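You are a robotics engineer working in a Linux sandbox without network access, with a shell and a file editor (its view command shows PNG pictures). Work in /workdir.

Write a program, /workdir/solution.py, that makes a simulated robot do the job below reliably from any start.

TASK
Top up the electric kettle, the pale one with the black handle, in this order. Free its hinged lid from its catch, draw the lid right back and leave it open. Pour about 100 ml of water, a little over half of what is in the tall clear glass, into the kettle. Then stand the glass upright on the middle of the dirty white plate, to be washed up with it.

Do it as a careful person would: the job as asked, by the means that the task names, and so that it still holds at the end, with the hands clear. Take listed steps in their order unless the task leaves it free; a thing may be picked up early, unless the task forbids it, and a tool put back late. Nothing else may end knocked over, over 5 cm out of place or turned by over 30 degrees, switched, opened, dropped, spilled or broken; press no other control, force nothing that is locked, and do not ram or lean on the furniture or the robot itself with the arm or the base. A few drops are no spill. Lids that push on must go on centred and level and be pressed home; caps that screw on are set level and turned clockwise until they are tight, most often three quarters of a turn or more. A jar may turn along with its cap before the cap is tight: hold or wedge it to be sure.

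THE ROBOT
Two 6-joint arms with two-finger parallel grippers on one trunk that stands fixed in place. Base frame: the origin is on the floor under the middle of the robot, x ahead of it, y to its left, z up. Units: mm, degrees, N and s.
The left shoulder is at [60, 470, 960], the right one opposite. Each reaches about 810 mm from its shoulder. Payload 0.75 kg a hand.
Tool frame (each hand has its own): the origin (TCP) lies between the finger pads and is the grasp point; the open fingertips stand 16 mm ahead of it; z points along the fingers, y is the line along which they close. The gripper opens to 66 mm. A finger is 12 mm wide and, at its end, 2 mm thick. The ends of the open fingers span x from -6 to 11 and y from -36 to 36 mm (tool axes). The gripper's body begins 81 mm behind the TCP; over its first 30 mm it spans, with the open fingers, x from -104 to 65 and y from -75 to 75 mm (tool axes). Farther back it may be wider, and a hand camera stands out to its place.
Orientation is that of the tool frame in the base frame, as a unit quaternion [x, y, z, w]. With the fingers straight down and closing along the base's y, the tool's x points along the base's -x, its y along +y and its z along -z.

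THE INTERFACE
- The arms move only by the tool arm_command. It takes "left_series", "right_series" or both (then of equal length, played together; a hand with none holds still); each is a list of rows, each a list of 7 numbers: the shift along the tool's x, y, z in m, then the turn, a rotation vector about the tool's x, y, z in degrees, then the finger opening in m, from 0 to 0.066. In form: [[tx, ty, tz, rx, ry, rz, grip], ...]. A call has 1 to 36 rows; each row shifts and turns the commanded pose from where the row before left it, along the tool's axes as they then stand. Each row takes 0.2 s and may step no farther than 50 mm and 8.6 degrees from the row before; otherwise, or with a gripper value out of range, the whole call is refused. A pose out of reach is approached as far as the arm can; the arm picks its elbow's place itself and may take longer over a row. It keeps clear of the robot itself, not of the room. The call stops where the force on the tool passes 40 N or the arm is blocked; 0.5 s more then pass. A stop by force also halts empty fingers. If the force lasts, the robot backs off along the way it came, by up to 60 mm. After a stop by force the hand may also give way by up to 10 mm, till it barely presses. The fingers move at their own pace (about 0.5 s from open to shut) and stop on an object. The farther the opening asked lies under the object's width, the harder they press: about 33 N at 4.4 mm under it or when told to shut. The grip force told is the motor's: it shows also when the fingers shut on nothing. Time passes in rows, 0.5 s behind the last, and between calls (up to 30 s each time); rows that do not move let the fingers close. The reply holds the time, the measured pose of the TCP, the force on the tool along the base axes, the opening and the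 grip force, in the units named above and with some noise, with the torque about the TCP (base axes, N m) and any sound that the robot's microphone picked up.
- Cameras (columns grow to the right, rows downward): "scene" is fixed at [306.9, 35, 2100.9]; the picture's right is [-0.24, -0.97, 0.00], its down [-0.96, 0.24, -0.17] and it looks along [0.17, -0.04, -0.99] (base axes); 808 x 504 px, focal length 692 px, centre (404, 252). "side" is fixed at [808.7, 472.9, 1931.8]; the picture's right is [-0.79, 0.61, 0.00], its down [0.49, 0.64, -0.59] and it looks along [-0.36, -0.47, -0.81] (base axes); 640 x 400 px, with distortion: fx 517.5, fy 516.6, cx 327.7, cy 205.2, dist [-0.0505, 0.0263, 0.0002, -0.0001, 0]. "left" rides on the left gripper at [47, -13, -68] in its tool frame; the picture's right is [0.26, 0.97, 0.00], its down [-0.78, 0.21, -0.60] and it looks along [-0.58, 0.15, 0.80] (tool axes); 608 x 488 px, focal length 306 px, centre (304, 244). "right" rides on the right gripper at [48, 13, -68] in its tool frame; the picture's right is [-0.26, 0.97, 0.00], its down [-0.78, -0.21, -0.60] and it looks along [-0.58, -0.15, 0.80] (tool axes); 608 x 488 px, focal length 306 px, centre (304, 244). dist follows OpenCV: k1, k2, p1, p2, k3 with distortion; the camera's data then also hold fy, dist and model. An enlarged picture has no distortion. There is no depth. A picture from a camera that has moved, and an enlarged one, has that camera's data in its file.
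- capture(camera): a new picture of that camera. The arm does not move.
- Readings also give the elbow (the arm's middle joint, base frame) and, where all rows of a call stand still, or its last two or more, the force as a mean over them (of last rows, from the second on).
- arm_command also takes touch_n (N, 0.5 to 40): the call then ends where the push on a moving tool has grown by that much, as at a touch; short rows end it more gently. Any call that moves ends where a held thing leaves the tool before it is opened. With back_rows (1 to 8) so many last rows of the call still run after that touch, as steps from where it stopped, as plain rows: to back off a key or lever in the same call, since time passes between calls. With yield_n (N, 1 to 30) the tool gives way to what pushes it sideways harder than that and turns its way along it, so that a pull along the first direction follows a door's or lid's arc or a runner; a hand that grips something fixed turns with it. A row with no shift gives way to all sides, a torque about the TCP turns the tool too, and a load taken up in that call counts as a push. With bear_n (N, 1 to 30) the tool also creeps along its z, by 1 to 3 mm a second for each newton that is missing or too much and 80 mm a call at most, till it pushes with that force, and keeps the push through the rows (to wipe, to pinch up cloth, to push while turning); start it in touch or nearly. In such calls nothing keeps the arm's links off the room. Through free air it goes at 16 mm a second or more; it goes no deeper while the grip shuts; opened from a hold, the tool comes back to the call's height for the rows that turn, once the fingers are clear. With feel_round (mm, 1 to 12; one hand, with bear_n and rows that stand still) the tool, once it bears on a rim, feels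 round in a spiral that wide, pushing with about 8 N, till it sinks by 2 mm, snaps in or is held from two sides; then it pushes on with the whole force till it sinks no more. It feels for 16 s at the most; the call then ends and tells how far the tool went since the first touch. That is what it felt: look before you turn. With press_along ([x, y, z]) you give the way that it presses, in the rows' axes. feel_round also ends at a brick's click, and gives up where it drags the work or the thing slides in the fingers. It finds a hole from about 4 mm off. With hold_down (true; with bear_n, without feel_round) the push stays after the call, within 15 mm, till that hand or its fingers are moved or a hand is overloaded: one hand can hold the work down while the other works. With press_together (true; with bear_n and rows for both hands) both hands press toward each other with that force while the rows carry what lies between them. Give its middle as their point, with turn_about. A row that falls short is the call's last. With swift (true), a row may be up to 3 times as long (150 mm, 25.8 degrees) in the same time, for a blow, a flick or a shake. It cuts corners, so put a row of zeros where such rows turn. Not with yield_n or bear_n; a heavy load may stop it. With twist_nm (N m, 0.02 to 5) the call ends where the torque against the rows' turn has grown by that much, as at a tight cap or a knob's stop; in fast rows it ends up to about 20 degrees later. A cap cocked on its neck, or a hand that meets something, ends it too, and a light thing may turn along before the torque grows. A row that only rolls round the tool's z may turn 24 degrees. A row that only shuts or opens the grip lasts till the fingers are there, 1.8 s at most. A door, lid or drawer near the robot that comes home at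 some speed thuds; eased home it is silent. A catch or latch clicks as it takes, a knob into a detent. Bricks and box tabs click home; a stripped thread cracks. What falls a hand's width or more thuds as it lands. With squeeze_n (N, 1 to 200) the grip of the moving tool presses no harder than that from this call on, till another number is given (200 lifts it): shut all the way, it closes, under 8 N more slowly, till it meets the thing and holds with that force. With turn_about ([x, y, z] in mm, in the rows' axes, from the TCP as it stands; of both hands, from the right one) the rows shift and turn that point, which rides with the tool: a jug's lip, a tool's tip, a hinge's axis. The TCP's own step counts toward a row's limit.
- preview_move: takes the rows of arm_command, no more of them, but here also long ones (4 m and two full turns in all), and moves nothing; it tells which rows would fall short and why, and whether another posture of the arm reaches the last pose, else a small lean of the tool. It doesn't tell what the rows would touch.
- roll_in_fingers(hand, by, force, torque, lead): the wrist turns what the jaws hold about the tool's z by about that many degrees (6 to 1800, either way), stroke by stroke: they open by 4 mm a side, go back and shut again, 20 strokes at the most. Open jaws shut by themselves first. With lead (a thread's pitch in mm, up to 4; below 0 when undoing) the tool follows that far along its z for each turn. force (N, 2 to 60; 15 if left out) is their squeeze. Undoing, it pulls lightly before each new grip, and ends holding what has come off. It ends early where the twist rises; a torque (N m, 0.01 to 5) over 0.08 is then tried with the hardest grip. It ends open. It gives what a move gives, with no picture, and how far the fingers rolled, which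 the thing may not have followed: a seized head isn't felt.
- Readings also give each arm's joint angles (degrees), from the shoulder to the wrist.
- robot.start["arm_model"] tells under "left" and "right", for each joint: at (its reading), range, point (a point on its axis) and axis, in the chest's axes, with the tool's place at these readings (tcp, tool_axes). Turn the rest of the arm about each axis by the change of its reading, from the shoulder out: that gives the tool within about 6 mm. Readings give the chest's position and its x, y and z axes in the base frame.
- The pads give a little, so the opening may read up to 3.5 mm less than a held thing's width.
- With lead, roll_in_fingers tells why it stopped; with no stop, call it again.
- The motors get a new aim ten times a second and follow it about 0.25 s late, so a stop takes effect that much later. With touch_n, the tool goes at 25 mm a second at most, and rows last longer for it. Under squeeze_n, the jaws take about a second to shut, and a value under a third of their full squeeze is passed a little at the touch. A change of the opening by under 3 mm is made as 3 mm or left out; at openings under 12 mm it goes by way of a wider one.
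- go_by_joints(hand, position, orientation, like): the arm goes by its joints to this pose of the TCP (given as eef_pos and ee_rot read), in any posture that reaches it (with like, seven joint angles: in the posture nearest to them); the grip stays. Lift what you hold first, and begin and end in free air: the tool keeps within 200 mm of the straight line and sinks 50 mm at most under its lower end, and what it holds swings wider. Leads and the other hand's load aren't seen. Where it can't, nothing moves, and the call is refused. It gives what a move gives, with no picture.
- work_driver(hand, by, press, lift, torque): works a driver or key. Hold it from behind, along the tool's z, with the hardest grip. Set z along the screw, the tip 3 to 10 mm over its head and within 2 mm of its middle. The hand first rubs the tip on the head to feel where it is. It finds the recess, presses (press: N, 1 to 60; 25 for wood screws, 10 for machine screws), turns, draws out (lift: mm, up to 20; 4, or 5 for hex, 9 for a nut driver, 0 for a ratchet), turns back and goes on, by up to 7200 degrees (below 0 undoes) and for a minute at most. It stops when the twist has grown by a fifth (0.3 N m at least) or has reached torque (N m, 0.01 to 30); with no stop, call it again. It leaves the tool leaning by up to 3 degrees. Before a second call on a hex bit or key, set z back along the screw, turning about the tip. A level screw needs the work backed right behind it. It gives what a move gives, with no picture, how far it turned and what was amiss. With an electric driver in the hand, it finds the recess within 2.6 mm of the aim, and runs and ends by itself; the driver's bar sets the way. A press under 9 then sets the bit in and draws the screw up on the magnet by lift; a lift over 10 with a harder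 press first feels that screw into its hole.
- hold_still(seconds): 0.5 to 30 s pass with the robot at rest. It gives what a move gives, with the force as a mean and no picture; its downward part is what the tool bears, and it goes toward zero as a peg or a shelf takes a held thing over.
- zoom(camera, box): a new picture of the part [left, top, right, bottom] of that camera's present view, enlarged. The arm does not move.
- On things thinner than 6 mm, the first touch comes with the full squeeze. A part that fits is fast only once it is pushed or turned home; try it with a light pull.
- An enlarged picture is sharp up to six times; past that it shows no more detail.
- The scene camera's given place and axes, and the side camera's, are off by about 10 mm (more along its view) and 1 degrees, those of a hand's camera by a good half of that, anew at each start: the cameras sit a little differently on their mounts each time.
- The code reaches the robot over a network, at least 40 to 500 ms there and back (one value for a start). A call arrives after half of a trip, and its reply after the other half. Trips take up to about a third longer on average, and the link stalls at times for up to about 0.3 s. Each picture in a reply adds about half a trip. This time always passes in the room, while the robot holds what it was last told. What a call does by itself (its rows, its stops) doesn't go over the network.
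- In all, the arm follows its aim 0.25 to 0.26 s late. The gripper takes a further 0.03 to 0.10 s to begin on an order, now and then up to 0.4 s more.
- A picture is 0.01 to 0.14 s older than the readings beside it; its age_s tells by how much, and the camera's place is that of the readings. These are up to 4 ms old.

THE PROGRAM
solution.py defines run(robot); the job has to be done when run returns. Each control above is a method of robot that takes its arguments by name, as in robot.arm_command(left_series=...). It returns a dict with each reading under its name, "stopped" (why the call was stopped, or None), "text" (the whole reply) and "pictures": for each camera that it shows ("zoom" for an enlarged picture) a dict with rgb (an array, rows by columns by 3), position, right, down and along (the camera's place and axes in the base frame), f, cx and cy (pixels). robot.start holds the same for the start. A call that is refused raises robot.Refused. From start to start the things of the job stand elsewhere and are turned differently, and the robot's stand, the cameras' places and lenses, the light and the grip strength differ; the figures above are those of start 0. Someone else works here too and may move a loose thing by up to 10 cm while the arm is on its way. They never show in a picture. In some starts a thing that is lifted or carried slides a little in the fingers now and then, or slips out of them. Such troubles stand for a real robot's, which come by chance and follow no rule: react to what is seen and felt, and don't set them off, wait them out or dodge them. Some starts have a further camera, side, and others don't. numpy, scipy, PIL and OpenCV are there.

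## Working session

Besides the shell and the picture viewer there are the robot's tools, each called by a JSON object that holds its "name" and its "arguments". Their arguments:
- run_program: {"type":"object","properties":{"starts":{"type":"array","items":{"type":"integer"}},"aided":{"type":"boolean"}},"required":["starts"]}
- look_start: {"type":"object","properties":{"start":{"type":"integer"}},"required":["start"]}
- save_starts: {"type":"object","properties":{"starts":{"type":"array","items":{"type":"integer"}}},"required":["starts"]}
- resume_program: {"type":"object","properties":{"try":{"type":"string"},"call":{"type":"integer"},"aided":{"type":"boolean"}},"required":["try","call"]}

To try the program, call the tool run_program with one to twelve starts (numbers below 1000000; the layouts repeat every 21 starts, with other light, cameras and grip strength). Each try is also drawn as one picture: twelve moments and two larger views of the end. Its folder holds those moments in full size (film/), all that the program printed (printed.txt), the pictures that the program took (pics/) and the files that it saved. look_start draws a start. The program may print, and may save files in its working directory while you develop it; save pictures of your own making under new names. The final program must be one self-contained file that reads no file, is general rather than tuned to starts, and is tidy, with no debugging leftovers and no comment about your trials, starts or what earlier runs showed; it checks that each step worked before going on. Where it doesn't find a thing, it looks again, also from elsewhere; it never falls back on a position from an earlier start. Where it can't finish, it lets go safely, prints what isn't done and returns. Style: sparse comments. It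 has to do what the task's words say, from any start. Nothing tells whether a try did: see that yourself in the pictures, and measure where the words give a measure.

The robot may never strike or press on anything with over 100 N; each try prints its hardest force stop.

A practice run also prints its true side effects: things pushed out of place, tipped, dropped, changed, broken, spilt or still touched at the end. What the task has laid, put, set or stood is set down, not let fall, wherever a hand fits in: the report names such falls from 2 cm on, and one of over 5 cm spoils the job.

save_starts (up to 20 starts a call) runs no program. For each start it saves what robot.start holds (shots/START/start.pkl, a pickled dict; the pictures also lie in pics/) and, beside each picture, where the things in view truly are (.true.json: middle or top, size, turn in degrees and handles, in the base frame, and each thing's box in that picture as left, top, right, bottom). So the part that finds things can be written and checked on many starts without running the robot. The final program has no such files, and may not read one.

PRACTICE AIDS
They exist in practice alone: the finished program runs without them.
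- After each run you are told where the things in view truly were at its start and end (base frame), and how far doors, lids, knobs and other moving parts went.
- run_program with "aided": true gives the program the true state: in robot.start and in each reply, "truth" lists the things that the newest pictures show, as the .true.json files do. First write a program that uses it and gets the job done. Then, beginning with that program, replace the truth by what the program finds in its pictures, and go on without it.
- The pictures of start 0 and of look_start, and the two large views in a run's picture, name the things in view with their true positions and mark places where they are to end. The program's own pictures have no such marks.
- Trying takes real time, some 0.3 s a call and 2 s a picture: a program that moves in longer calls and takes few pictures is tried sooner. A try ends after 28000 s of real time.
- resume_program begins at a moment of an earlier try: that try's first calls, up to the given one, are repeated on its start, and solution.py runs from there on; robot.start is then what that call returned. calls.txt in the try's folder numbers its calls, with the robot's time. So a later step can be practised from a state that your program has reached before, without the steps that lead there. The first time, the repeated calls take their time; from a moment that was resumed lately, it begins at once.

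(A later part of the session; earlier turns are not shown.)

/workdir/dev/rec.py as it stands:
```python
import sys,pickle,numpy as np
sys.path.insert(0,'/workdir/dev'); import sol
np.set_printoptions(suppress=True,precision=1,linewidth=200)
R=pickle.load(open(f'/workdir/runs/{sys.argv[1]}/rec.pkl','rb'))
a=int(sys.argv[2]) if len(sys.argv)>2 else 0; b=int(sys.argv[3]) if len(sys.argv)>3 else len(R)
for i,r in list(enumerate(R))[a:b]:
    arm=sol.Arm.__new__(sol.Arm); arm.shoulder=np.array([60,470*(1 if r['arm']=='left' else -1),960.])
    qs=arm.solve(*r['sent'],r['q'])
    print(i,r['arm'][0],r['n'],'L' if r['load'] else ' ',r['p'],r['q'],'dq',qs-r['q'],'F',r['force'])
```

{"name": "run_program", "arguments": {"starts": [4,25,1,22,8,29,16,20], "aided": true}}

```text
start 4: the program ran to its end; ended at 90 s after 67 calls; force stops 1, the hardest at 40 N; side effects: glass is still touched; glass does not stay where it was left; picture: runs/019_start4/film.png
truly, at the start (base frame, mm): kettle lid middle [411.0, 102.0, 1109.0], turned to -0.0 degrees (shut 0.0, open 82.0); tall glass middle [438.0, -144.0, 985.0], turned 158.0 degrees; electric kettle middle [428.0, 79.0, 1008.0], turned -53.0 degrees; plate top [430.0, -370.0, 916.0], turned -90.0 degrees; dinner plate middle [430.0, -370.0, 922.0], turned -90.0 degrees; dial middle [570.0, 570.0, 958.0], turned to 0.0 degrees (shut 0.0, open 355.0); dish brush middle [560.0, -555.0, 930.0], turned -82.0 degrees; kitchen timer middle [570.0, 570.0, 927.0], turned -65.0 degrees; fork middle [625.0, -555.0, 921.0], turned -87.0 degrees; cutlery drawer middle [489.0, -468.0, 774.0], slid to 0.0 (shut 0.0, open 420.0)
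truly, at the end (base frame, mm): kettle lid middle [411.0, 102.0, 1109.0], turned to -0.0 degrees (shut 0.0, open 82.0); tall glass middle [789.0, -288.0, 1102.0], turned 136.0 degrees; electric kettle middle [428.0, 79.0, 1008.0], turned -53.0 degrees; plate top [430.0, -370.0, 916.0], turned -90.0 degrees; kitchen roll middle [930.0, -295.0, 1025.0], turned -90.0 degrees; spray bottle trigger middle [945.0, -394.0, 1135.0], turned to -0.0 degrees (shut 0.0, open 20.0); sugar bowl lid middle [930.0, -170.0, 986.0], turned -90.0 degrees; spray bottle middle [950.0, -430.0, 1045.0], turned -82.0 degrees; sugar bowl middle [930.0, -170.0, 942.0], turned -90.0 degrees; sponge middle [830.0, -500.0, 926.0]; mug middle [770.0, -60.0, 957.0], turned -115.0 degrees; lid middle [940.0, -50.0, 1017.0], turned -86.0 degrees; tea tin middle [940.0, -50.0, 966.0], turned -86.0 degrees; fork middle [625.0, -555.0, 921.0], turned -87.0 degrees; teaspoon middle [680.0, 30.0, 917.0], turned 5.0 degrees; dish brush middle [560.0, -555.0, 930.0], turned -82.0 degrees
truly, parts that move: kettle lid turns from 0 (shut) to 82 (open) degrees: -0 at the start, -0 to -0 on the way, -0 at the end; dial turns from 0 (shut) to 355 (open) degrees: 0 at the start, 0 to 0 on the way, 0 at the end; cutlery drawer slides from 0 (shut) to 420 (open) mm: 0 at the start, 0 to 0 on the way, 0 at the end; kettle switch turns from 0 (shut) to 14 (open) degrees: -0 at the start, -0 to -0 on the way, -0 at the end; spray bottle trigger turns from 0 (shut) to 20 (open) degrees: -0 at the start, -0 to -0 on the way, -0 at the end
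level 83.75 grasp moment 684 short -2.4
Traceback (most recent call last):
  File "solution.py", line 1604, in run
    try: _run(_Spy(robot))
         ~~~~^^^^^^^^^^^^^
  File "solution.py", line 1625, in _run
    arm.follow([st(reach,115)],10)
    ~~~~~~~~~~^^^^^^^^^^^^^^^^^^^^
  File "solution.py", line 1543, in g
    try: r = f(self, *a, **k)
             ~^^^^^^^^^^^^^^^
  File "solution.py", line 753, in follow
    self.send(rows)
    ~~~~~~~~~^^^^^^
  File "solution.py", line 1594, in _s2
    try: _send(self, part, **o)
         ~~~~~^^^^^^^^^^^^^^^^^
  File "solution.py", line 738, in send
    self.note(self.robot.arm_command(**{self.name + '_series': rows[i:i + 36]}, **options))
    ~~~~~~~~~^^^^^^^^^^^^^^^^^^^^^^^^^^^^^^^^^^^^^^^^^^^^^^^^^^^^^^^^^^^^^^^^^^^^^^^^^^^^^^
  File "solution.py", line 1559, in _n2
    return _note(self, reply)
  File "solution.py", line 632, in note
    raise Trouble(f"the {self.name} arm was stopped: {reply['stopped']}")
<run_path>.Trouble: the right arm was stopped: stopped in row 5 (right hand): the force on the tool passed its limit at 40 N (the readings are from after the stop); the commanded pose is now the measured one

start 25: the program ran to its end; ended at 99 s after 66 calls; force stops 1, the hardest at 40 N; side effects: glass is still touched; glass does not stay where it was left; picture: runs/019_start25/film.png
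truly, at the start (base frame, mm): kettle lid middle [411.0, 102.0, 1109.0], turned to -0.0 degrees (shut 0.0, open 82.0); tall glass middle [438.0, -144.0, 985.0], turned 158.0 degrees; electric kettle middle [428.0, 79.0, 1008.0], turned -53.0 degrees; plate top [430.0, -370.0, 916.0], turned -90.0 degrees; dinner plate middle [430.0, -370.0, 922.0], turned -90.0 degrees; dial middle [570.0, 570.0, 958.0], turned to 0.0 degrees (shut 0.0, open 355.0); dish brush middle [560.0, -555.0, 930.0], turned -82.0 degrees; kitchen timer middle [570.0, 570.0, 927.0], turned -65.0 degrees; fork middle [625.0, -555.0, 921.0], turned -87.0 degrees; cutlery drawer middle [489.0, -468.0, 774.0], slid to 0.0 (shut 0.0, open 420.0)
truly, at the end (base frame, mm): kettle lid middle [411.0, 102.0, 1109.0], turned to -0.0 degrees (shut 0.0, open 82.0); tall glass middle [788.0, -287.0, 1100.0], turned 136.0 degrees; electric kettle middle [428.0, 79.0, 1008.0], turned -53.0 degrees; plate top [430.0, -370.0, 916.0], turned -90.0 degrees; kitchen roll middle [930.0, -295.0, 1025.0], turned -90.0 degrees; spray bottle trigger middle [945.0, -394.0, 1135.0], turned to -0.0 degrees (shut 0.0, open 20.0); sugar bowl lid middle [930.0, -170.0, 986.0], turned -90.0 degrees; spray bottle middle [950.0, -430.0, 1045.0], turned -82.0 degrees; sugar bowl middle [930.0, -170.0, 942.0], turned -90.0 degrees; sponge middle [830.0, -500.0, 926.0]; mug middle [770.0, -60.0, 957.0], turned -115.0 degrees; lid middle [940.0, -50.0, 1017.0], turned -86.0 degrees; tea tin middle [940.0, -50.0, 966.0], turned -86.0 degrees; fork middle [625.0, -555.0, 921.0], turned -87.0 degrees; teaspoon middle [680.0, 30.0, 917.0], turned 5.0 degrees; dinner plate middle [430.0, -370.0, 922.0], turned -90.0 degrees
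truly, parts that move: kettle lid turns from 0 (shut) to 82 (open) degrees: -0 at the start, -0 to -0 on the way, -0 at the end; dial turns from 0 (shut) to 355 (open) degrees: 0 at the start, 0 to 0 on the way, 0 at the end; cutlery drawer slides from 0 (shut) to 420 (open) mm: 0 at the start, 0 to 0 on the way, 0 at the end; kettle switch turns from 0 (shut) to 14 (open) degrees: -0 at the start, -0 to -0 on the way, -0 at the end; spray bottle trigger turns from 0 (shut) to 20 (open) degrees: -0 at the start, -0 to -0 on the way, -0 at the end
level 82.5 grasp moment 688 short -1.4
Traceback (most recent call last):
  File "solution.py", line 1604, in run
    try: _run(_Spy(robot))
         ~~~~^^^^^^^^^^^^^
  File "solution.py", line 1625, in _run
    arm.follow([st(reach,115)],10)
    ~~~~~~~~~~^^^^^^^^^^^^^^^^^^^^
  File "solution.py", line 1543, in g
    try: r = f(self, *a, **k)
             ~^^^^^^^^^^^^^^^
  File "solution.py", line 753, in follow
    self.send(rows)
    ~~~~~~~~~^^^^^^
  File "solution.py", line 1594, in _s2
    try: _send(self, part, **o)
         ~~~~~^^^^^^^^^^^^^^^^^
  File "solution.py", line 738, in send
    self.note(self.robot.arm_command(**{self.name + '_series': rows[i:i + 36]}, **options))
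    ~~~~~~~~~^^^^^^^^^^^^^^^^^^^^^^^^^^^^^^^^^^^^^^^^^^^^^^^^^^^^^^^^^^^^^^^^^^^^^^^^^^^^^^
  File "solution.py", line 1559, in _n2
    return _note(self, reply)
  File "solution.py", line 632, in note
    raise Trouble(f"the {self.name} arm was stopped: {reply['stopped']}")
<run_path>.Trouble: the right arm was stopped: stopped in row 5 (right hand): the force on the tool passed its limit at 40 N (the readings are from after the stop); the commanded pose is now the measured one

start 1: the program ran to its end; ended at 95 s after 68 calls; force stops 0; side effects: glass is still touched; picture: runs/019_start1/film.png
truly, at the start (base frame, mm): kettle lid middle [589.0, 206.0, 1109.0], turned to -0.0 degrees (shut 0.0, open 82.0); tall glass middle [591.0, -119.0, 985.0], turned 101.0 degrees; electric kettle middle [580.0, 179.0, 1008.0], turned -106.0 degrees; plate top [530.0, -370.0, 916.0], turned -90.0 degrees; dinner plate middle [530.0, -370.0, 922.0], turned -90.0 degrees; kettle switch middle [481.0, 182.0, 932.0], turned to -0.0 degrees (shut 0.0, open 14.0); dial middle [670.0, 570.0, 958.0], turned to 0.0 degrees (shut 0.0, open 355.0); dish brush middle [660.0, -555.0, 930.0], turned -82.0 degrees; kitchen timer middle [670.0, 570.0, 927.0], turned -65.0 degrees
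truly, at the end (base frame, mm): kettle lid middle [589.0, 206.0, 1109.0], turned to -0.0 degrees (shut 0.0, open 82.0); tall glass middle [799.0, -318.0, 1068.0], turned 79.0 degrees; electric kettle middle [580.0, 179.0, 1008.0], turned -106.0 degrees; plate top [530.0, -370.0, 916.0], turned -90.0 degrees; kitchen roll middle [1030.0, -295.0, 1025.0], turned -90.0 degrees; sponge middle [930.0, -500.0, 926.0]; spray bottle trigger middle [1045.0, -394.0, 1135.0], turned to -0.0 degrees (shut 0.0, open 20.0); spray bottle middle [1050.0, -430.0, 1045.0], turned -82.0 degrees; sugar bowl lid middle [1030.0, -170.0, 986.0], turned -90.0 degrees; mug middle [870.0, -60.0, 957.0], turned -115.0 degrees; fork middle [725.0, -555.0, 921.0], turned -87.0 degrees; dinner plate middle [530.0, -370.0, 922.0], turned -90.0 degrees; sugar bowl middle [1030.0, -170.0, 942.0], turned -90.0 degrees; dish brush middle [660.0, -555.0, 930.0], turned -82.0 degrees; lid middle [1040.0, -50.0, 1017.0], turned -86.0 degrees; tea tin middle [1040.0, -50.0, 966.0], turned -86.0 degrees
truly, parts that move: kettle lid turns from 0 (shut) to 82 (open) degrees: -0 at the start, -0 to -0 on the way, -0 at the end; kettle switch turns from 0 (shut) to 14 (open) degrees: -0 at the start, -0 to -0 on the way, -0 at the end; dial turns from 0 (shut) to 355 (open) degrees: 0 at the start, 0 to 0 on the way, 0 at the end; cutlery drawer slides from 0 (shut) to 420 (open) mm: 0 at the start, 0 to 0 on the way, 0 at the end; spray bottle trigger turns from 0 (shut) to 20 (open) degrees: -0 at the start, -0 to -0 on the way, -0 at the end
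level 82.75 grasp moment 982 short -3.6
926:-6/-15 961:-5/-15 995:-6/-15 1029:-6/-15 1063:-4/-14 1097:-7/-14 1130:-6/-13 1164:-6/-14 1199:-3/-14 1235:1/-12

start 22: the program ran to its end; ended at 95 s after 65 calls; force stops 0; side effects: glass is still touched; picture: runs/019_start22/film.png
truly, at the start (base frame, mm): kettle lid middle [589.0, 206.0, 1109.0], turned to -0.0 degrees (shut 0.0, open 82.0); tall glass middle [591.0, -119.0, 985.0], turned 101.0 degrees; electric kettle middle [580.0, 179.0, 1008.0], turned -106.0 degrees; plate top [530.0, -370.0, 916.0], turned -90.0 degrees; dinner plate middle [530.0, -370.0, 922.0], turned -90.0 degrees; kettle switch middle [481.0, 182.0, 932.0], turned to -0.0 degrees (shut 0.0, open 14.0); dial middle [670.0, 570.0, 958.0], turned to 0.0 degrees (shut 0.0, open 355.0); dish brush middle [660.0, -555.0, 930.0], turned -82.0 degrees; kitchen timer middle [670.0, 570.0, 927.0], turned -65.0 degrees
truly, at the end (base frame, mm): kettle lid middle [589.0, 206.0, 1109.0], turned to -0.0 degrees (shut 0.0, open 82.0); tall glass middle [796.0, -318.0, 1068.0], turned 79.0 degrees; electric kettle middle [580.0, 179.0, 1008.0], turned -106.0 degrees; plate top [530.0, -370.0, 916.0], turned -90.0 degrees; kitchen roll middle [1030.0, -295.0, 1025.0], turned -90.0 degrees; sponge middle [930.0, -500.0, 926.0]; spray bottle trigger middle [1045.0, -394.0, 1135.0], turned to -0.0 degrees (shut 0.0, open 20.0); spray bottle middle [1050.0, -430.0, 1045.0], turned -82.0 degrees; sugar bowl lid middle [1030.0, -170.0, 986.0], turned -90.0 degrees; dinner plate middle [530.0, -370.0, 922.0], turned -90.0 degrees; mug middle [870.0, -60.0, 957.0], turned -115.0 degrees; fork middle [725.0, -555.0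, 921.0], turned -87.0 degrees; sugar bowl middle [1030.0, -170.0, 942.0], turned -90.0 degrees; dish brush middle [660.0, -555.0, 930.0], turned -82.0 degrees; lid middle [1040.0, -50.0, 1017.0], turned -86.0 degrees; tea tin middle [1040.0, -50.0, 966.0], turned -86.0 degrees
truly, parts that move: kettle lid turns from 0 (shut) to 82 (open) degrees: -0 at the start, -0 to -0 on the way, -0 at the end; kettle switch turns from 0 (shut) to 14 (open) degrees: -0 at the start, -0 to -0 on the way, -0 at the end; dial turns from 0 (shut) to 355 (open) degrees: 0 at the start, 0 to 0 on the way, 0 at the end; cutlery drawer slides from 0 (shut) to 420 (open) mm: 0 at the start, 0 to 0 on the way, 0 at the end; spray bottle trigger turns from 0 (shut) to 20 (open) degrees: -0 at the start, -0 to -0 on the way, -0 at the end
level 81.25 grasp moment 983 short -3.2
931:-6/-14 963:-8/-14 996:-6/-15 1032:-7/-14 1064:-8/-14 1096:-8/-15 1130:-7/-14 1163:-8/-14 1200:-11/-14

start 8: the program ran to its end; ended at 102 s after 65 calls; force stops 0; side effects: glass is still touched; picture: runs/019_start8/film.png
truly, at the start (base frame, mm): kettle lid middle [403.0, 176.0, 1109.0], turned to -0.0 degrees (shut 0.0, open 82.0); tall glass middle [429.0, -13.0, 985.0], turned -7.0 degrees; electric kettle middle [431.0, 182.0, 1008.0], turned 14.0 degrees; plate top [430.0, -270.0, 916.0], turned -90.0 degrees; dinner plate middle [430.0, -270.0, 922.0], turned -90.0 degrees; dish brush middle [560.0, -455.0, 930.0], turned -82.0 degrees; dial middle [570.0, 670.0, 958.0], turned to 0.0 degrees (shut 0.0, open 355.0); kitchen timer middle [570.0, 670.0, 927.0], turned -65.0 degrees; fork middle [625.0, -455.0, 921.0], turned -87.0 degrees; cutlery drawer middle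 [489.0, -369.0, 774.0], slid to 0.0 (shut 0.0, open 420.0)
truly, at the end (base frame, mm): kettle lid middle [403.0, 176.0, 1109.0], turned to -0.0 degrees (shut 0.0, open 82.0); tall glass middle [716.0, -103.0, 1072.0], turned -29.0 degrees; electric kettle middle [431.0, 182.0, 1008.0], turned 14.0 degrees; plate top [430.0, -270.0, 916.0], turned -90.0 degrees; mug middle [770.0, 40.0, 957.0], turned -115.0 degrees; sugar bowl lid middle [930.0, -70.0, 986.0], turned -90.0 degrees; kitchen roll middle [930.0, -195.0, 1025.0], turned -90.0 degrees; sugar bowl middle [930.0, -70.0, 942.0], turned -90.0 degrees; lid middle [940.0, 50.0, 1017.0], turned -86.0 degrees; teaspoon middle [680.0, 130.0, 917.0], turned 5.0 degrees; tea tin middle [940.0, 50.0, 966.0], turned -86.0 degrees; spray bottle trigger middle [945.0, -294.0, 1135.0], turned to -0.0 degrees (shut 0.0, open 20.0); spray bottle middle [950.0, -330.0, 1045.0], turned -82.0 degrees; kettle switch middle [476.0, 94.0, 932.0], turned to -0.0 degrees (shut 0.0, open 14.0); sponge middle [830.0, -400.0, 926.0]; dinner plate middle [430.0, -270.0, 922.0], turned -90.0 degrees
truly, parts that move: kettle lid turns from 0 (shut) to 82 (open) degrees: -0 at the start, -0 to -0 on the way, -0 at the end; dial turns from 0 (shut) to 355 (open) degrees: 0 at the start, 0 to 0 on the way, 0 at the end; cutlery drawer slides from 0 (shut) to 420 (open) mm: 0 at the start, 0 to 0 on the way, 0 at the end; kettle switch turns from 0 (shut) to 14 (open) degrees: -0 at the start, -0 to -0 on the way, -0 at the end; spray bottle trigger turns from 0 (shut) to 20 (open) degrees: -0 at the start, -0 to -0 on the way, -0 at the end
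level 82.5 grasp moment 877 short -2.3
933:-6/-15 965:-6/-15 999:-6/-16 1033:-6/-15 1067:-7/-14 1100:-8/-14 1132:-8/-14 1170:-12/-15 1204:-8/-13

start 29: the program ran to its end; ended at 172 s after 123 calls; force stops 0; side effects: glass is still touched; picture: runs/019_start29/film.png
truly, at the start (base frame, mm): kettle lid middle [403.0, 176.0, 1109.0], turned to -0.0 degrees (shut 0.0, open 82.0); tall glass middle [429.0, -13.0, 985.0], turned -7.0 degrees; electric kettle middle [431.0, 182.0, 1008.0], turned 14.0 degrees; plate top [430.0, -270.0, 916.0], turned -90.0 degrees; dinner plate middle [430.0, -270.0, 922.0], turned -90.0 degrees; dish brush middle [560.0, -455.0, 930.0], turned -82.0 degrees; dial middle [570.0, 670.0, 958.0], turned to 0.0 degrees (shut 0.0, open 355.0); kitchen timer middle [570.0, 670.0, 927.0], turned -65.0 degrees; fork middle [625.0, -455.0, 921.0], turned -87.0 degrees; cutlery drawer middle [489.0, -369.0, 774.0], slid to 0.0 (shut 0.0, open 420.0)
truly, at the end (base frame, mm): kettle lid middle [403.0, 176.0, 1109.0], turned to -0.0 degrees (shut 0.0, open 82.0); tall glass middle [714.0, -104.0, 1069.0], turned -49.0 degrees; electric kettle middle [431.0, 182.0, 1008.0], turned 14.0 degrees; plate top [430.0, -270.0, 916.0], turned -90.0 degrees; mug middle [770.0, 40.0, 957.0], turned -115.0 degrees; sugar bowl lid middle [930.0, -70.0, 986.0], turned -90.0 degrees; kitchen roll middle [930.0, -195.0, 1025.0], turned -90.0 degrees; sugar bowl middle [930.0, -70.0, 942.0], turned -90.0 degrees; lid middle [940.0, 50.0, 1017.0], turned -86.0 degrees; teaspoon middle [680.0, 130.0, 917.0], turned 5.0 degrees; tea tin middle [940.0, 50.0, 966.0], turned -86.0 degrees; spray bottle trigger middle [945.0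, -294.0, 1135.0], turned to -0.0 degrees (shut 0.0, open 20.0); spray bottle middle [950.0, -330.0, 1045.0], turned -82.0 degrees; kettle switch middle [476.0, 94.0, 932.0], turned to -0.0 degrees (shut 0.0, open 14.0); sponge middle [830.0, -400.0, 926.0]; dinner plate middle [430.0, -270.0, 922.0], turned -90.0 degrees
truly, parts that move: kettle lid turns from 0 (shut) to 82 (open) degrees: -0 at the start, -0 to -0 on the way, -0 at the end; dial turns from 0 (shut) to 355 (open) degrees: 0 at the start, 0 to 0 on the way, 0 at the end; cutlery drawer slides from 0 (shut) to 420 (open) mm: 0 at the start, 0 to 0 on the way, 0 at the end; kettle switch turns from 0 (shut) to 14 (open) degrees: -0 at the start, -0 to -0 on the way, -0 at the end; spray bottle trigger turns from 0 (shut) to 20 (open) degrees: -0 at the start, -0 to -0 on the way, -0 at the end
level 79.75 grasp moment 860 short -1.0
930:-6/-15 964:-7/-15 1001:-7/-14 1031:-7/-14 1065:-9/-14 1100:-8/-14 1131:-8/-15 1165:-8/-14 1202:-7/-14

start 16: the program ran to its end; ended at 65 s after 54 calls; force stops 0; side effects: none; picture: runs/019_start16/film.png
truly, at the start (base frame, mm): kettle lid middle [369.0, 92.0, 1109.0], turned to -0.0 degrees (shut 0.0, open 82.0); tall glass middle [532.0, -69.0, 985.0], turned -117.0 degrees; electric kettle middle [361.0, 65.0, 1008.0], turned -105.0 degrees; plate top [430.0, -320.0, 916.0], turned -90.0 degrees; dinner plate middle [430.0, -320.0, 922.0], turned -90.0 degrees; dish brush middle [560.0, -505.0, 930.0], turned -82.0 degrees; dial middle [570.0, 620.0, 958.0], turned to 0.0 degrees (shut 0.0, open 355.0); kitchen timer middle [570.0, 620.0, 927.0], turned -65.0 degrees; fork middle [625.0, -505.0, 921.0], turned -87.0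 degrees; cutlery drawer middle [489.0, -418.0, 774.0], slid to 0.0 (shut 0.0, open 420.0)
truly, at the end (base frame, mm): kettle lid middle [369.0, 92.0, 1109.0], turned to -0.0 degrees (shut 0.0, open 82.0); tall glass middle [532.0, -69.0, 985.0], turned -117.0 degrees; electric kettle middle [361.0, 65.0, 1008.0], turned -105.0 degrees; plate top [430.0, -320.0, 916.0], turned -90.0 degrees; dinner plate middle [430.0, -320.0, 922.0], turned -90.0 degrees; kettle switch middle [261.0, 67.0, 932.0], turned to -0.0 degrees (shut 0.0, open 14.0); teaspoon middle [680.0, 80.0, 917.0], turned 5.0 degrees; mug middle [770.0, -10.0, 957.0], turned -115.0 degrees; dish brush middle [560.0, -505.0, 930.0], turned -82.0 degrees; fork middle [625.0, -505.0, 921.0], turned -87.0 degrees; dial middle [570.0, 620.0, 958.0], turned to 0.0 degrees (shut 0.0, open 355.0)
truly, parts that move: kettle lid turns from 0 (shut) to 82 (open) degrees: -0 at the start, -0 to -0 on the way, -0 at the end; dial turns from 0 (shut) to 355 (open) degrees: 0 at the start, 0 to 0 on the way, 0 at the end; cutlery drawer slides from 0 (shut) to 420 (open) mm: 0 at the start, 0 to 0 on the way, 0 at the end; kettle switch turns from 0 (shut) to 14 (open) degrees: -0 at the start, -0 to -0 on the way, -0 at the end
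Traceback (most recent call last):
  File "solution.py", line 1604, in run
    try: _run(_Spy(robot))
         ~~~~^^^^^^^^^^^^^
  File "solution.py", line 1616, in _run
    job.pick_up(arm); home=r.glass[:3].copy()
    ~~~~~~~~~~~^^^^^
  File "solution.py", line 1543, in g
    try: r = f(self, *a, **k)
             ~^^^^^^^^^^^^^^^
  File "solution.py", line 1285, in pick_up
    raise Trouble('the glass could not be taken')
<run_path>.Trouble: the glass could not be taken

start 20: the program ran to its end; ended at 89 s after 67 calls; force stops 0; side effects: glass is still touched; glass does not stay where it was left; picture: runs/019_start20/film.png
truly, at the start (base frame, mm): kettle lid middle [382.0, 110.0, 1109.0], turned to -0.0 degrees (shut 0.0, open 82.0); tall glass middle [481.0, -110.0, 985.0], turned -89.0 degrees; electric kettle middle [410.0, 109.0, 1008.0], turned 1.0 degrees; plate top [430.0, -370.0, 916.0], turned -90.0 degrees; dinner plate middle [430.0, -370.0, 922.0], turned -90.0 degrees; dial middle [570.0, 570.0, 958.0], turned to 0.0 degrees (shut 0.0, open 355.0); dish brush middle [560.0, -555.0, 930.0], turned -82.0 degrees; kitchen timer middle [570.0, 570.0, 927.0], turned -65.0 degrees; fork middle [625.0, -555.0, 921.0], turned -87.0 degrees; cutlery drawer middle [489.0, -468.0, 774.0], slid to 0.0 (shut 0.0, open 420.0)
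truly, at the end (base frame, mm): kettle lid middle [382.0, 110.0, 1109.0], turned to -0.0 degrees (shut 0.0, open 82.0); tall glass middle [798.0, -288.0, 1058.0], turned -114.0 degrees; electric kettle middle [410.0, 109.0, 1008.0], turned 1.0 degrees; plate top [430.0, -370.0, 916.0], turned -90.0 degrees; kitchen roll middle [930.0, -295.0, 1025.0], turned -90.0 degrees; sugar bowl lid middle [930.0, -170.0, 986.0], turned -90.0 degrees; spray bottle trigger middle [945.0, -394.0, 1135.0], turned to -0.0 degrees (shut 0.0, open 20.0); sugar bowl middle [930.0, -170.0, 942.0], turned -90.0 degrees; spray bottle middle [950.0, -430.0, 1045.0], turned -82.0 degrees; sponge middle [830.0, -500.0, 926.0]; mug middle [770.0, -60.0, 957.0], turned -115.0 degrees; lid middle [940.0, -50.0, 1017.0], turned -86.0 degrees; tea tin middle [940.0, -50.0, 966.0], turned -86.0 degrees; fork middle [625.0, -555.0, 921.0], turned -87.0 degrees; teaspoon middle [680.0, 30.0, 917.0], turned 5.0 degrees; dish brush middle [560.0, -555.0, 930.0], turned -82.0 degrees
truly, parts that move: kettle lid turns from 0 (shut) to 82 (open) degrees: -0 at the start, -0 to -0 on the way, -0 at the end; dial turns from 0 (shut) to 355 (open) degrees: 0 at the start, 0 to 0 on the way, 0 at the end; cutlery drawer slides from 0 (shut) to 420 (open) mm: 0 at the start, 0 to 0 on the way, 0 at the end; kettle switch turns from 0 (shut) to 14 (open) degrees: -0 at the start, -0 to -0 on the way, -0 at the end; spray bottle trigger turns from 0 (shut) to 20 (open) degrees: -0 at the start, -0 to -0 on the way, -0 at the end
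level 81.5 grasp moment 790 short -3.0
930:-7/-16 964:-7/-15 996:-8/-15 1029:-7/-15 1063:-9/-15 1095:-8/-14 1130:-15/-15 1163:-8/-14 1198:-6/-14 1229:6/-12
```

```bash
cd /workdir; for s in 4 25; do python3 dev/rec.py 019_start$s | grep " L " | tail -12 | cut -c1-170; echo; done; python3 dev/rec.py 019_start20 | grep " L " | tail -12 | cut -c1-170; for s in 16 29; do grep -v "go_by\|> follow\| look " runs/019_start$s/log.txt | cut -c1-160 | head -70; done
```

```text
34 r 6 L [ 711.  -296.7 1064.5] [14.9 27.7 77.4 -3.3  1.1 -1.1] dq [ 0.1 -0.9 -1.7  3.3 -0.3 -3.3] F [-20.9, -7.5, -5.1]
35 r 5 L [ 711.  -293.3 1089.8] [15.2 26.7 73.9 -0.8  5.7 -3.7] dq [-0.2 -3.5 -1.9  0.8  0.1 -0.7] F [1.0, 0.3, -14.5]
36 r 6 L [ 724.3 -292.1 1064.7] [14.9 30.5 72.4  5.3  3.6 -9.9] dq [ 0.1 -0.7 -1.9 -5.3 -0.7  5.5] F [-22.7, -3.3, -5.2]
37 r 5 L [ 725.9 -290.8 1089. ] [15.  30.  68.6  1.9  7.8 -6.6] dq [ 0.  -3.7 -1.9 -1.9  0.1  2.2] F [-1.4, -0.9, -15.4]
38 r 6 L [ 739.5 -289.2 1064.3] [14.9 33.9 66.6 -0.5  6.  -4. ] dq [ 0.2 -0.9 -1.7  0.5 -0.7 -0.4] F [-23.5, -6.4, -6.7]
39 r 5 L [ 741.  -288.2 1088.6] [15.  33.5 62.6 -1.3 10.6 -3.3] dq [ 0.1 -3.8 -1.8  1.3 -0.2 -1.1] F [-0.2, -0.3, -15.6]
40 r 6 L [ 753.6 -285.1 1064.8] [15.  37.3 60.8 -1.3  8.1 -2.9] dq [ 0.1 -0.8 -2.1  1.3 -0.1 -1.5] F [-26.5, -6.6, -6.8]
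41 r 5 L [ 754.  -285.  1089.3] [15.  36.8 56.7 -1.4 12.9 -3.1] dq [ 0.1 -3.3 -2.6  1.4  0.3 -1.3] F [0.6, -0.5, -14.8]
42 r 6 L [ 768.2 -281.2 1064.5] [15.  41.2 53.6 -0.4 11.7 -4.2] dq [ 0.1 -0.8 -2.   0.4 -0.6 -0.2] F [-28.5, -8.9, -7.4]
43 r 5 L [ 769.4 -280.4 1085.2] [15.  41.3 49.5 -0.3 15.8 -4.4] dq [ 0.1 -3.4 -3.2  0.3  0.8  0. ] F [-0.6, -0.7, -16.4]
44 r 6 L [ 783.2 -276.9 1062.5] [14.9 46.  45.3  0.1 15.2 -4.5] dq [ 0.2 -0.9 -2.3 -0.1 -0.2  0.1] F [-32.2, -8.2, -8.5]
45 r 5 L [ 784.1 -276.3 1093.8] [14.9 46.5 38.6  0.3 20.9 -4.9] dq [ 0.1 -0.2  0.2 -0.  -0.   0.1] F [-2.1, -0.5, -2.7]

33 r 6 L [ 710.7 -297.2 1061.2] [14.9 27.8 77.9 -3.2  0.6 -1.8] dq [ 0.1 -0.9 -2.  -0.  -0.1 -0. ] F [-21.4, -7.0, -5.3]
34 r 5 L [ 712.3 -294.  1087.7] [15.2 27.  73.9 -3.3  5.3 -1.8] dq [-0.2 -3.7 -1.6  3.3  0.2 -3.2] F [0.9, -0.3, -14.9]
35 r 6 L [ 725.3 -291.1 1062.2] [15.1 30.9 72.2 -2.   3.4 -3. ] dq [-0.1 -1.  -1.5  2.  -0.8 -2. ] F [-21.2, -7.5, -4.9]
36 r 5 L [ 727.  -289.7 1087. ] [15.1 30.3 68.4 -0.5  7.8 -4.5] dq [-0.1 -3.9 -1.5  0.5 -0.2 -0.5] F [-0.7, 0.7, -14.9]
37 r 6 L [ 739.1 -287.7 1063. ] [15.  33.9 67.   0.5  5.4 -5.6] dq [ 0.  -0.8 -1.9 -0.5 -0.5  0.6] F [-22.2, -6.0, -5.3]
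38 r 5 L [ 740.8 -286.6 1086.9] [15.1 33.5 63.  -0.9  9.9 -4.3] dq [-0.1 -3.7 -1.9  0.9  0.1 -0.7] F [-0.3, -0.5, -15.1]
39 r 6 L [ 754.2 -283.9 1061.3] [15.1 37.7 60.7 -1.5  7.9 -3.4] dq [-0.1 -1.1 -1.8  1.5 -0.3 -1.6] F [-26.3, -6.9, -6.6]
40 r 5 L [ 755.6 -283.  1079. ] [15.1 37.6 56.8 -1.4 12.7 -3.6] dq [-0.1 -4.1 -2.4  1.4  0.1 -1.4] F [4.4, 1.0, -16.5]
41 r 6 L [ 769.  -280.3 1062.5] [15.1 41.5 53.6 -2.6 11.  -2.7] dq [-0.  -1.  -1.8  2.6 -0.2 -2.3] F [-28.4, -9.8, -6.2]
42 r 5 L [ 769.7 -277.5 1084.1] [15.1 41.6 49.1  0.4 15.8 -5.7] dq [-0.  -3.8 -2.4 -0.4  0.4  0.7] F [-0.4, 0.4, -13.7]
43 r 6 L [ 781.9 -275.8 1063. ] [15.1 45.6 45.9 -0.5 14.9 -4.3] dq [-0.  -0.5 -2.6  0.5 -0.2 -0.7] F [-31.8, -9.5, -8.1]
44 r 5 L [ 783.4 -275.2 1092. ] [15.1 46.4 39.2 -0.4 20.6 -4.5] dq [ 0.  -0.3  0.3 -0.1 -0.2  0.2] F [9.4, 3.2, 3.0]

34 r 5 L [ 715.5 -298.3 1087.1] [14.7 27.3 75.8  1.6 -0.3 -5.1] dq [ 0.3 -4.  -1.5 -0.   0.1  0.1] F [2.6, 0.4, -15.0]
35 r 6 L [ 726.5 -292.1 1064.5] [15.  30.9 74.2  2.8 -2.5 -6.1] dq [ 0.  -0.8 -1.6 -2.8 -0.5  2.7] F [-20.5, -3.6, -4.1]
36 r 5 L [ 730.1 -291.6 1088. ] [14.9 30.5 70.  -1.   2.6 -2.4] dq [ 0.1 -4.1 -0.9  1.  -0.7 -1. ] F [5.2, 0.8, -13.9]
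37 r 6 L [ 741.9 -289.3 1064.5] [14.8 34.2 68.6  0.3 -0.2 -3.9] dq [ 0.2 -1.  -1.5 -0.3 -0.5  0.5] F [-20.3, -5.7, -4.8]
38 r 5 L [ 743.3 -286.2 1081. ] [15.1 34.  65.2 -3.2  4.3 -0.3] dq [-0.1 -4.3 -1.8  3.2 -0.1 -3.1] F [6.4, 2.7, -15.4]
39 r 6 L [ 755.9 -283.8 1064.9] [14.9 37.6 62.5  3.2  2.6 -6.6] dq [ 0.1 -1.  -1.4 -3.2 -0.7  3.2] F [-24.3, -3.9, -4.8]
40 r 5 L [ 758.4 -283.2 1088.2] [15.  37.4 58.1 -0.6  7.3 -2.9] dq [ 0.  -4.2 -1.1  0.6 -0.3 -0.5] F [2.2, -0.7, -14.3]
41 r 6 L [ 770.9 -280.4 1064.9] [14.9 41.4 55.5  0.8  5.9 -4.4] dq [ 0.1 -1.1 -1.2 -0.8 -0.9  1. ] F [-25.5, -6.1, -5.5]
42 r 5 L [ 771.8 -279.6 1089.5] [14.8 41.2 51.2  2.8 10.4 -6.4] dq [ 0.2 -3.9 -1.5 -2.8 -0.2  3. ] F [0.3, 1.0, -13.7]
43 r 6 L [ 784.4 -279.1 1064.3] [14.8 45.3 48.5 -0.4  9.  -3. ] dq [ 0.2 -0.7 -2.2  0.4 -0.4 -0.4] F [-29.6, -6.6, -6.4]
44 r 5 L [ 784.8 -278.4 1101.6] [14.8 44.9 43.  -0.3 13.6 -3.4] dq [ 0.2 -1.6 -2.3  0.3  0.7 -0. ] F [-25.3, -7.7, -12.5]
45 r 5 L [ 785.8 -277.  1064.9] [14.8 45.8 47.4  2.5  9.6 -6.1] dq [ 0.2 -1.2 -0.3 -2.5 -1.   2.7] F [4.1, 2.0, 1.8]
  -> set_grip 29.9
  -> set_grip 66.0
  -> calibrate ('left', ([ 47.7,  -9.9, -70.1]), ([-1.4, -3.1,  3.9]))
  -> set_grip 29.9
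  -> set_grip 66.0
  -> calibrate ('right', ([ 52.6,  10. , -74.5]), ([-3.3, -0.8,  2.6]))
pick_up right
see_glass right
  #4 glass_outline [530.5 -64.2 908.8   0.    0.    0. ] sharp 0.33 true=True err [-1.5  4.8 -1.2] tilt 0
grasp right 0
  #6 glass_outline [543.1 -74.9 909.3   0.    0.    0. ] sharp 0.09 true=False err [11.1 -5.9 -0.7] tilt 0
see_glass right
  #8 glass_outline [530.6 -63.2 907.8   0.    0.    0. ] sharp 0.32 true=True err [-1.4  5.8 -2.2] tilt 0
grasp right 0
  #10 glass_outline [544.1 -74.1 908.6   0.    0.    0. ] sharp 0.09 true=False err [12.1 -5.1 -1.4] tilt 0
see_glass right
  #12 glass_outline [530.6 -63.  908.2   0.    0.    0. ] sharp 0.33 true=True err [-1.4  6.  -1.8] tilt 0
grasp right 0
  #14 glass_outline [544.  -74.4 908.7   0.    0.    0. ] sharp 0.09 true=False err [12.  -5.4 -1.3] tilt 0
see_glass right
  #16 glass_outline [530.6 -62.9 908.1   0.    0.    0. ] sharp 0.33 true=True err [-1.4  6.1 -1.9] tilt 0
grasp right 0
  #18 glass_outline [543.9 -74.6 908.4   0.    0.    0. ] sharp 0.09 true=False err [11.9 -5.6 -1.6] tilt 0
  TROUBLE in pick_up the glass could not be taken
  PRINT Traceback (most recent call last):
  File "solution.py", line 1604, in run
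    try: _run(_Spy(robot))
         ~~~~^^^^^^^^^^^^^
  File "solution.py", line 1616, in _run
    job.pick_up(arm); home=r.glass[:3].copy()
    ~~~~~~~~~~~^^^^^
  File "solution.py", line 1543, in g
    try: r = f(self, *a, **k)
             ~^^^^^^^^^^^^^^^
  File "solution.py", line 1285, in pick_up
    raise Trouble('the glass could not be taken')
<run_path>.Trouble: the glass could not be taken

Traceback (most recent call last):
  File "solution.py", line 1604, in run
    try: _run(_Spy(robot))
         ~~~~^^^^^^^^^^^^^
  File "solution.py", line 1616, in _run
    job.pick_up(arm); home=r.glass[:3].copy()
    ~~~~~~~~~~~^^^^^
  File "solution.py", line 1543, in g
    try: r = f(self, *a, **k)
             ~^^^^^^^^^^^^^^^
  File "solution.py", line 1285, in pick_up
    raise Trouble('the glass could not be taken')
<run_path>.Trouble: the glass could not be taken

  -> set_grip 30.1
  -> set_grip 65.9
  -> calibrate ('left', ([ 42.5, -13.6, -68.4]), ([-1.3, -0.3,  1.5]))
  -> set_grip 30.1
  -> set_grip 65.9
  -> calibrate ('right', ([ 37.7,  10.7, -58.6]), ([ 0.8, -2. , -3.5]))
pick_up right
see_glass right
  #4 glass_outline [430.6 -20.2 908.4   0.    0.    0. ] sharp 0.32 true=True err [ 1.6 -7.2 -1.6] tilt 0
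grasp right 0
  #6 glass_outline [439.4 -21.  906.4   0.    0.    0. ] sharp 0.24 true=True err [10.4 -8.  -3.6] tilt 0
  #8 glass_outline [440.3 -21.4 906.    0.    0.    0. ] sharp 0.26 true=True err [11.3 -8.4 -4. ] tilt 0
  #10 glass_outline [441.4 -20.5 908.4   0.    0.    0. ] sharp 0.17 true=False err [12.4 -7.5 -1.6] tilt 0
  -> settle ('right', ([ 49.6,  15.6, 116.1,  -0.1, -26.1,   3.9]), ([-0.2, -0.6,  0.9]), ([-0. , -0. , -0.2]), 'lead', ([-1.2,  9.5, -4.3]))
  -> set_grip 60.2
  #12 held_outline [438.7 -20.  909.1  -0.1   0.7  -0. ] sharp 0.14 true=False err [11.6 -7.9 -0.9] tilt 0
  #13 level 80.5 ml 168.3 score 0.43
  -> see_load [(([2.9, 0.5, 1.4]), ([-55.7,  -0.6, -13.3]), 60.2)]
  #15 held_outline [438.5 -22.2 906.7   0.3   0.3  -0. ] sharp 0.19 true=False err [ 9.9 -7.6 -3.3] tilt 0
  #16 level 86.8 ml 184.2 score 0.31
  -> see_load [(([60.4,  0.6, 12.5]), ([-55.7,  -0.4, -13.3]), 60.5)]
set_down right [441.4 -20.5 908.4]
carry right
  #18 held_outline [440.2 -18.7 953.3  -0.5   0.5   0. ] sharp 0.20 true=False err [ 7.9 -6.1 -3.7] tilt 1
  #19 level 87.0 ml 184.9 score 0.31
  -> see_load [(([60.3,  0.5, 12.6]), ([-55.7,  -0.3, -13.4]), 60.5)]
  -> settle ('right', ([ 49.5,  13.5, 102.1,  -1.3, -10. ,   4.5]), ([ 0.7, -1.1,  0.3]), ([ 0. , -0.5, -0. ]), 'lead', ([-0.1, 10. ,  4.3]))
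  PRINT down 4 2.5
  PRINT down 9 7.4
  -> set_grip 65.9
see_glass right
  #21 glass_outline [430.7 -26.8 907.6   0.    0.    0. ] sharp 0.33 true=True err [ 2.7 -5.8 -2.4] tilt 0
grasp right 0
  #23 glass_outline [437.9 -28.9 906.3   0.    0.    0. ] sharp 0.24 true=True err [ 9.9 -7.9 -3.7] tilt 0
  #25 glass_outline [438.7 -28.7 905.8   0.    0.    0. ] sharp 0.27 true=True err [10.7 -7.7 -4.2] tilt 0
  #27 glass_outline [439.6 -27.8 908.9   0.    0.    0. ] sharp 0.13 true=False err [11.6 -6.8 -1.1] tilt 0
see_glass right
  #29 glass_outline [430.5 -26.7 907.7   0.    0.    0. ] sharp 0.33 true=True err [ 2.5 -5.7 -2.3] tilt 0
grasp right 0
  #31 glass_outline [438.5 -29.  906.6   0.    0.    0. ] sharp 0.24 true=True err [10.5 -8.  -3.4] tilt 0
  #33 glass_outline [439.4 -29.3 906.4   0.    0.    0. ] sharp 0.26 true=True err [11.4 -8.3 -3.6] tilt 0
  #35 glass_outline [440.2 -27.8 909.9   0.    0.    0. ] sharp 0.12 true=False err [12.2 -6.8 -0.1] tilt 0
see_glass right
  #37 glass_outline [430.3 -26.9 907.7   0.    0.    0. ] sharp 0.33 true=True err [ 2.3 -5.9 -2.3] tilt 0
grasp right 0
  #39 glass_outline [437.9 -28.5 906.5   0.    0.    0. ] sharp 0.24 true=True err [ 9.9 -7.5 -3.5] tilt 0
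  #41 glass_outline [438.8 -29.  906.1   0.    0.    0. ] sharp 0.27 true=True err [10.8 -8.  -3.9] tilt 0
  #43 glass_outline [438.9 -28.9 906.5   0.    0.    0. ] sharp 0.20 true=False err [10.9 -7.9 -3.5] tilt 0
  -> settle ('right', ([ 49. ,  14.7, 118. ,  -0.5, -26.9,   4.4]), ([ 1. , -1.7, -0.2]), ([-0.1, -0.1, -0.4]), 'lead', ([-0.5,  9.3, -4.3]))
  -> set_grip 60.2
  #45 held_outline [438.2 -27.2 909.6  -0.2   0.3   0. ] sharp 0.14 true=False err [10.5 -7.9 -0.4] tilt 0
  #46 level 80.0 ml 167.0 score 0.45
  -> see_load [(([1.2, 0.1, 3.5]), ([-55.7,   0. , -13.5]), 60.2)]
  #48 held_outline [437.1 -29.5 954.1  -0.5   0.3   0. ] sharp 0.14 true=False err [10.5 -7.8 -0.9] tilt 1
  #49 level 79.8 ml 166.3 score 0.45
  -> see_load [(([1.3, 0.2, 3.3]), ([-55.6,   0.3, -14. ]), 60.2)]
  #51 held_outline [437.3 -28.9 956.2  -0.3   0.2  -0. ] sharp 0.15 true=False err [10.6 -8.4 -0.8] tilt 1
  #52 level 79.8 ml 166.3 score 0.45
  -> see_load [(([1.2, 0.3, 3.2]), ([-55.6,   0.3, -14. ]), 60.2)]
  PRINT level 79.75 grasp moment 860 short -1.0
carry right
  PRINT 930:-6/-15 964:-7/-15 1001:-7/-14 1031:-7/-14 1065:-9/-14 1100:-8/-14 1131:-8/-15 1165:-8/-14 1202:-7/-14
```

```bash
cd /workdir; python3 dev/show.py s=1.05 c=3 019_start16 4 6 10 019_start29 25 27 43
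```

```text
(no output)
```

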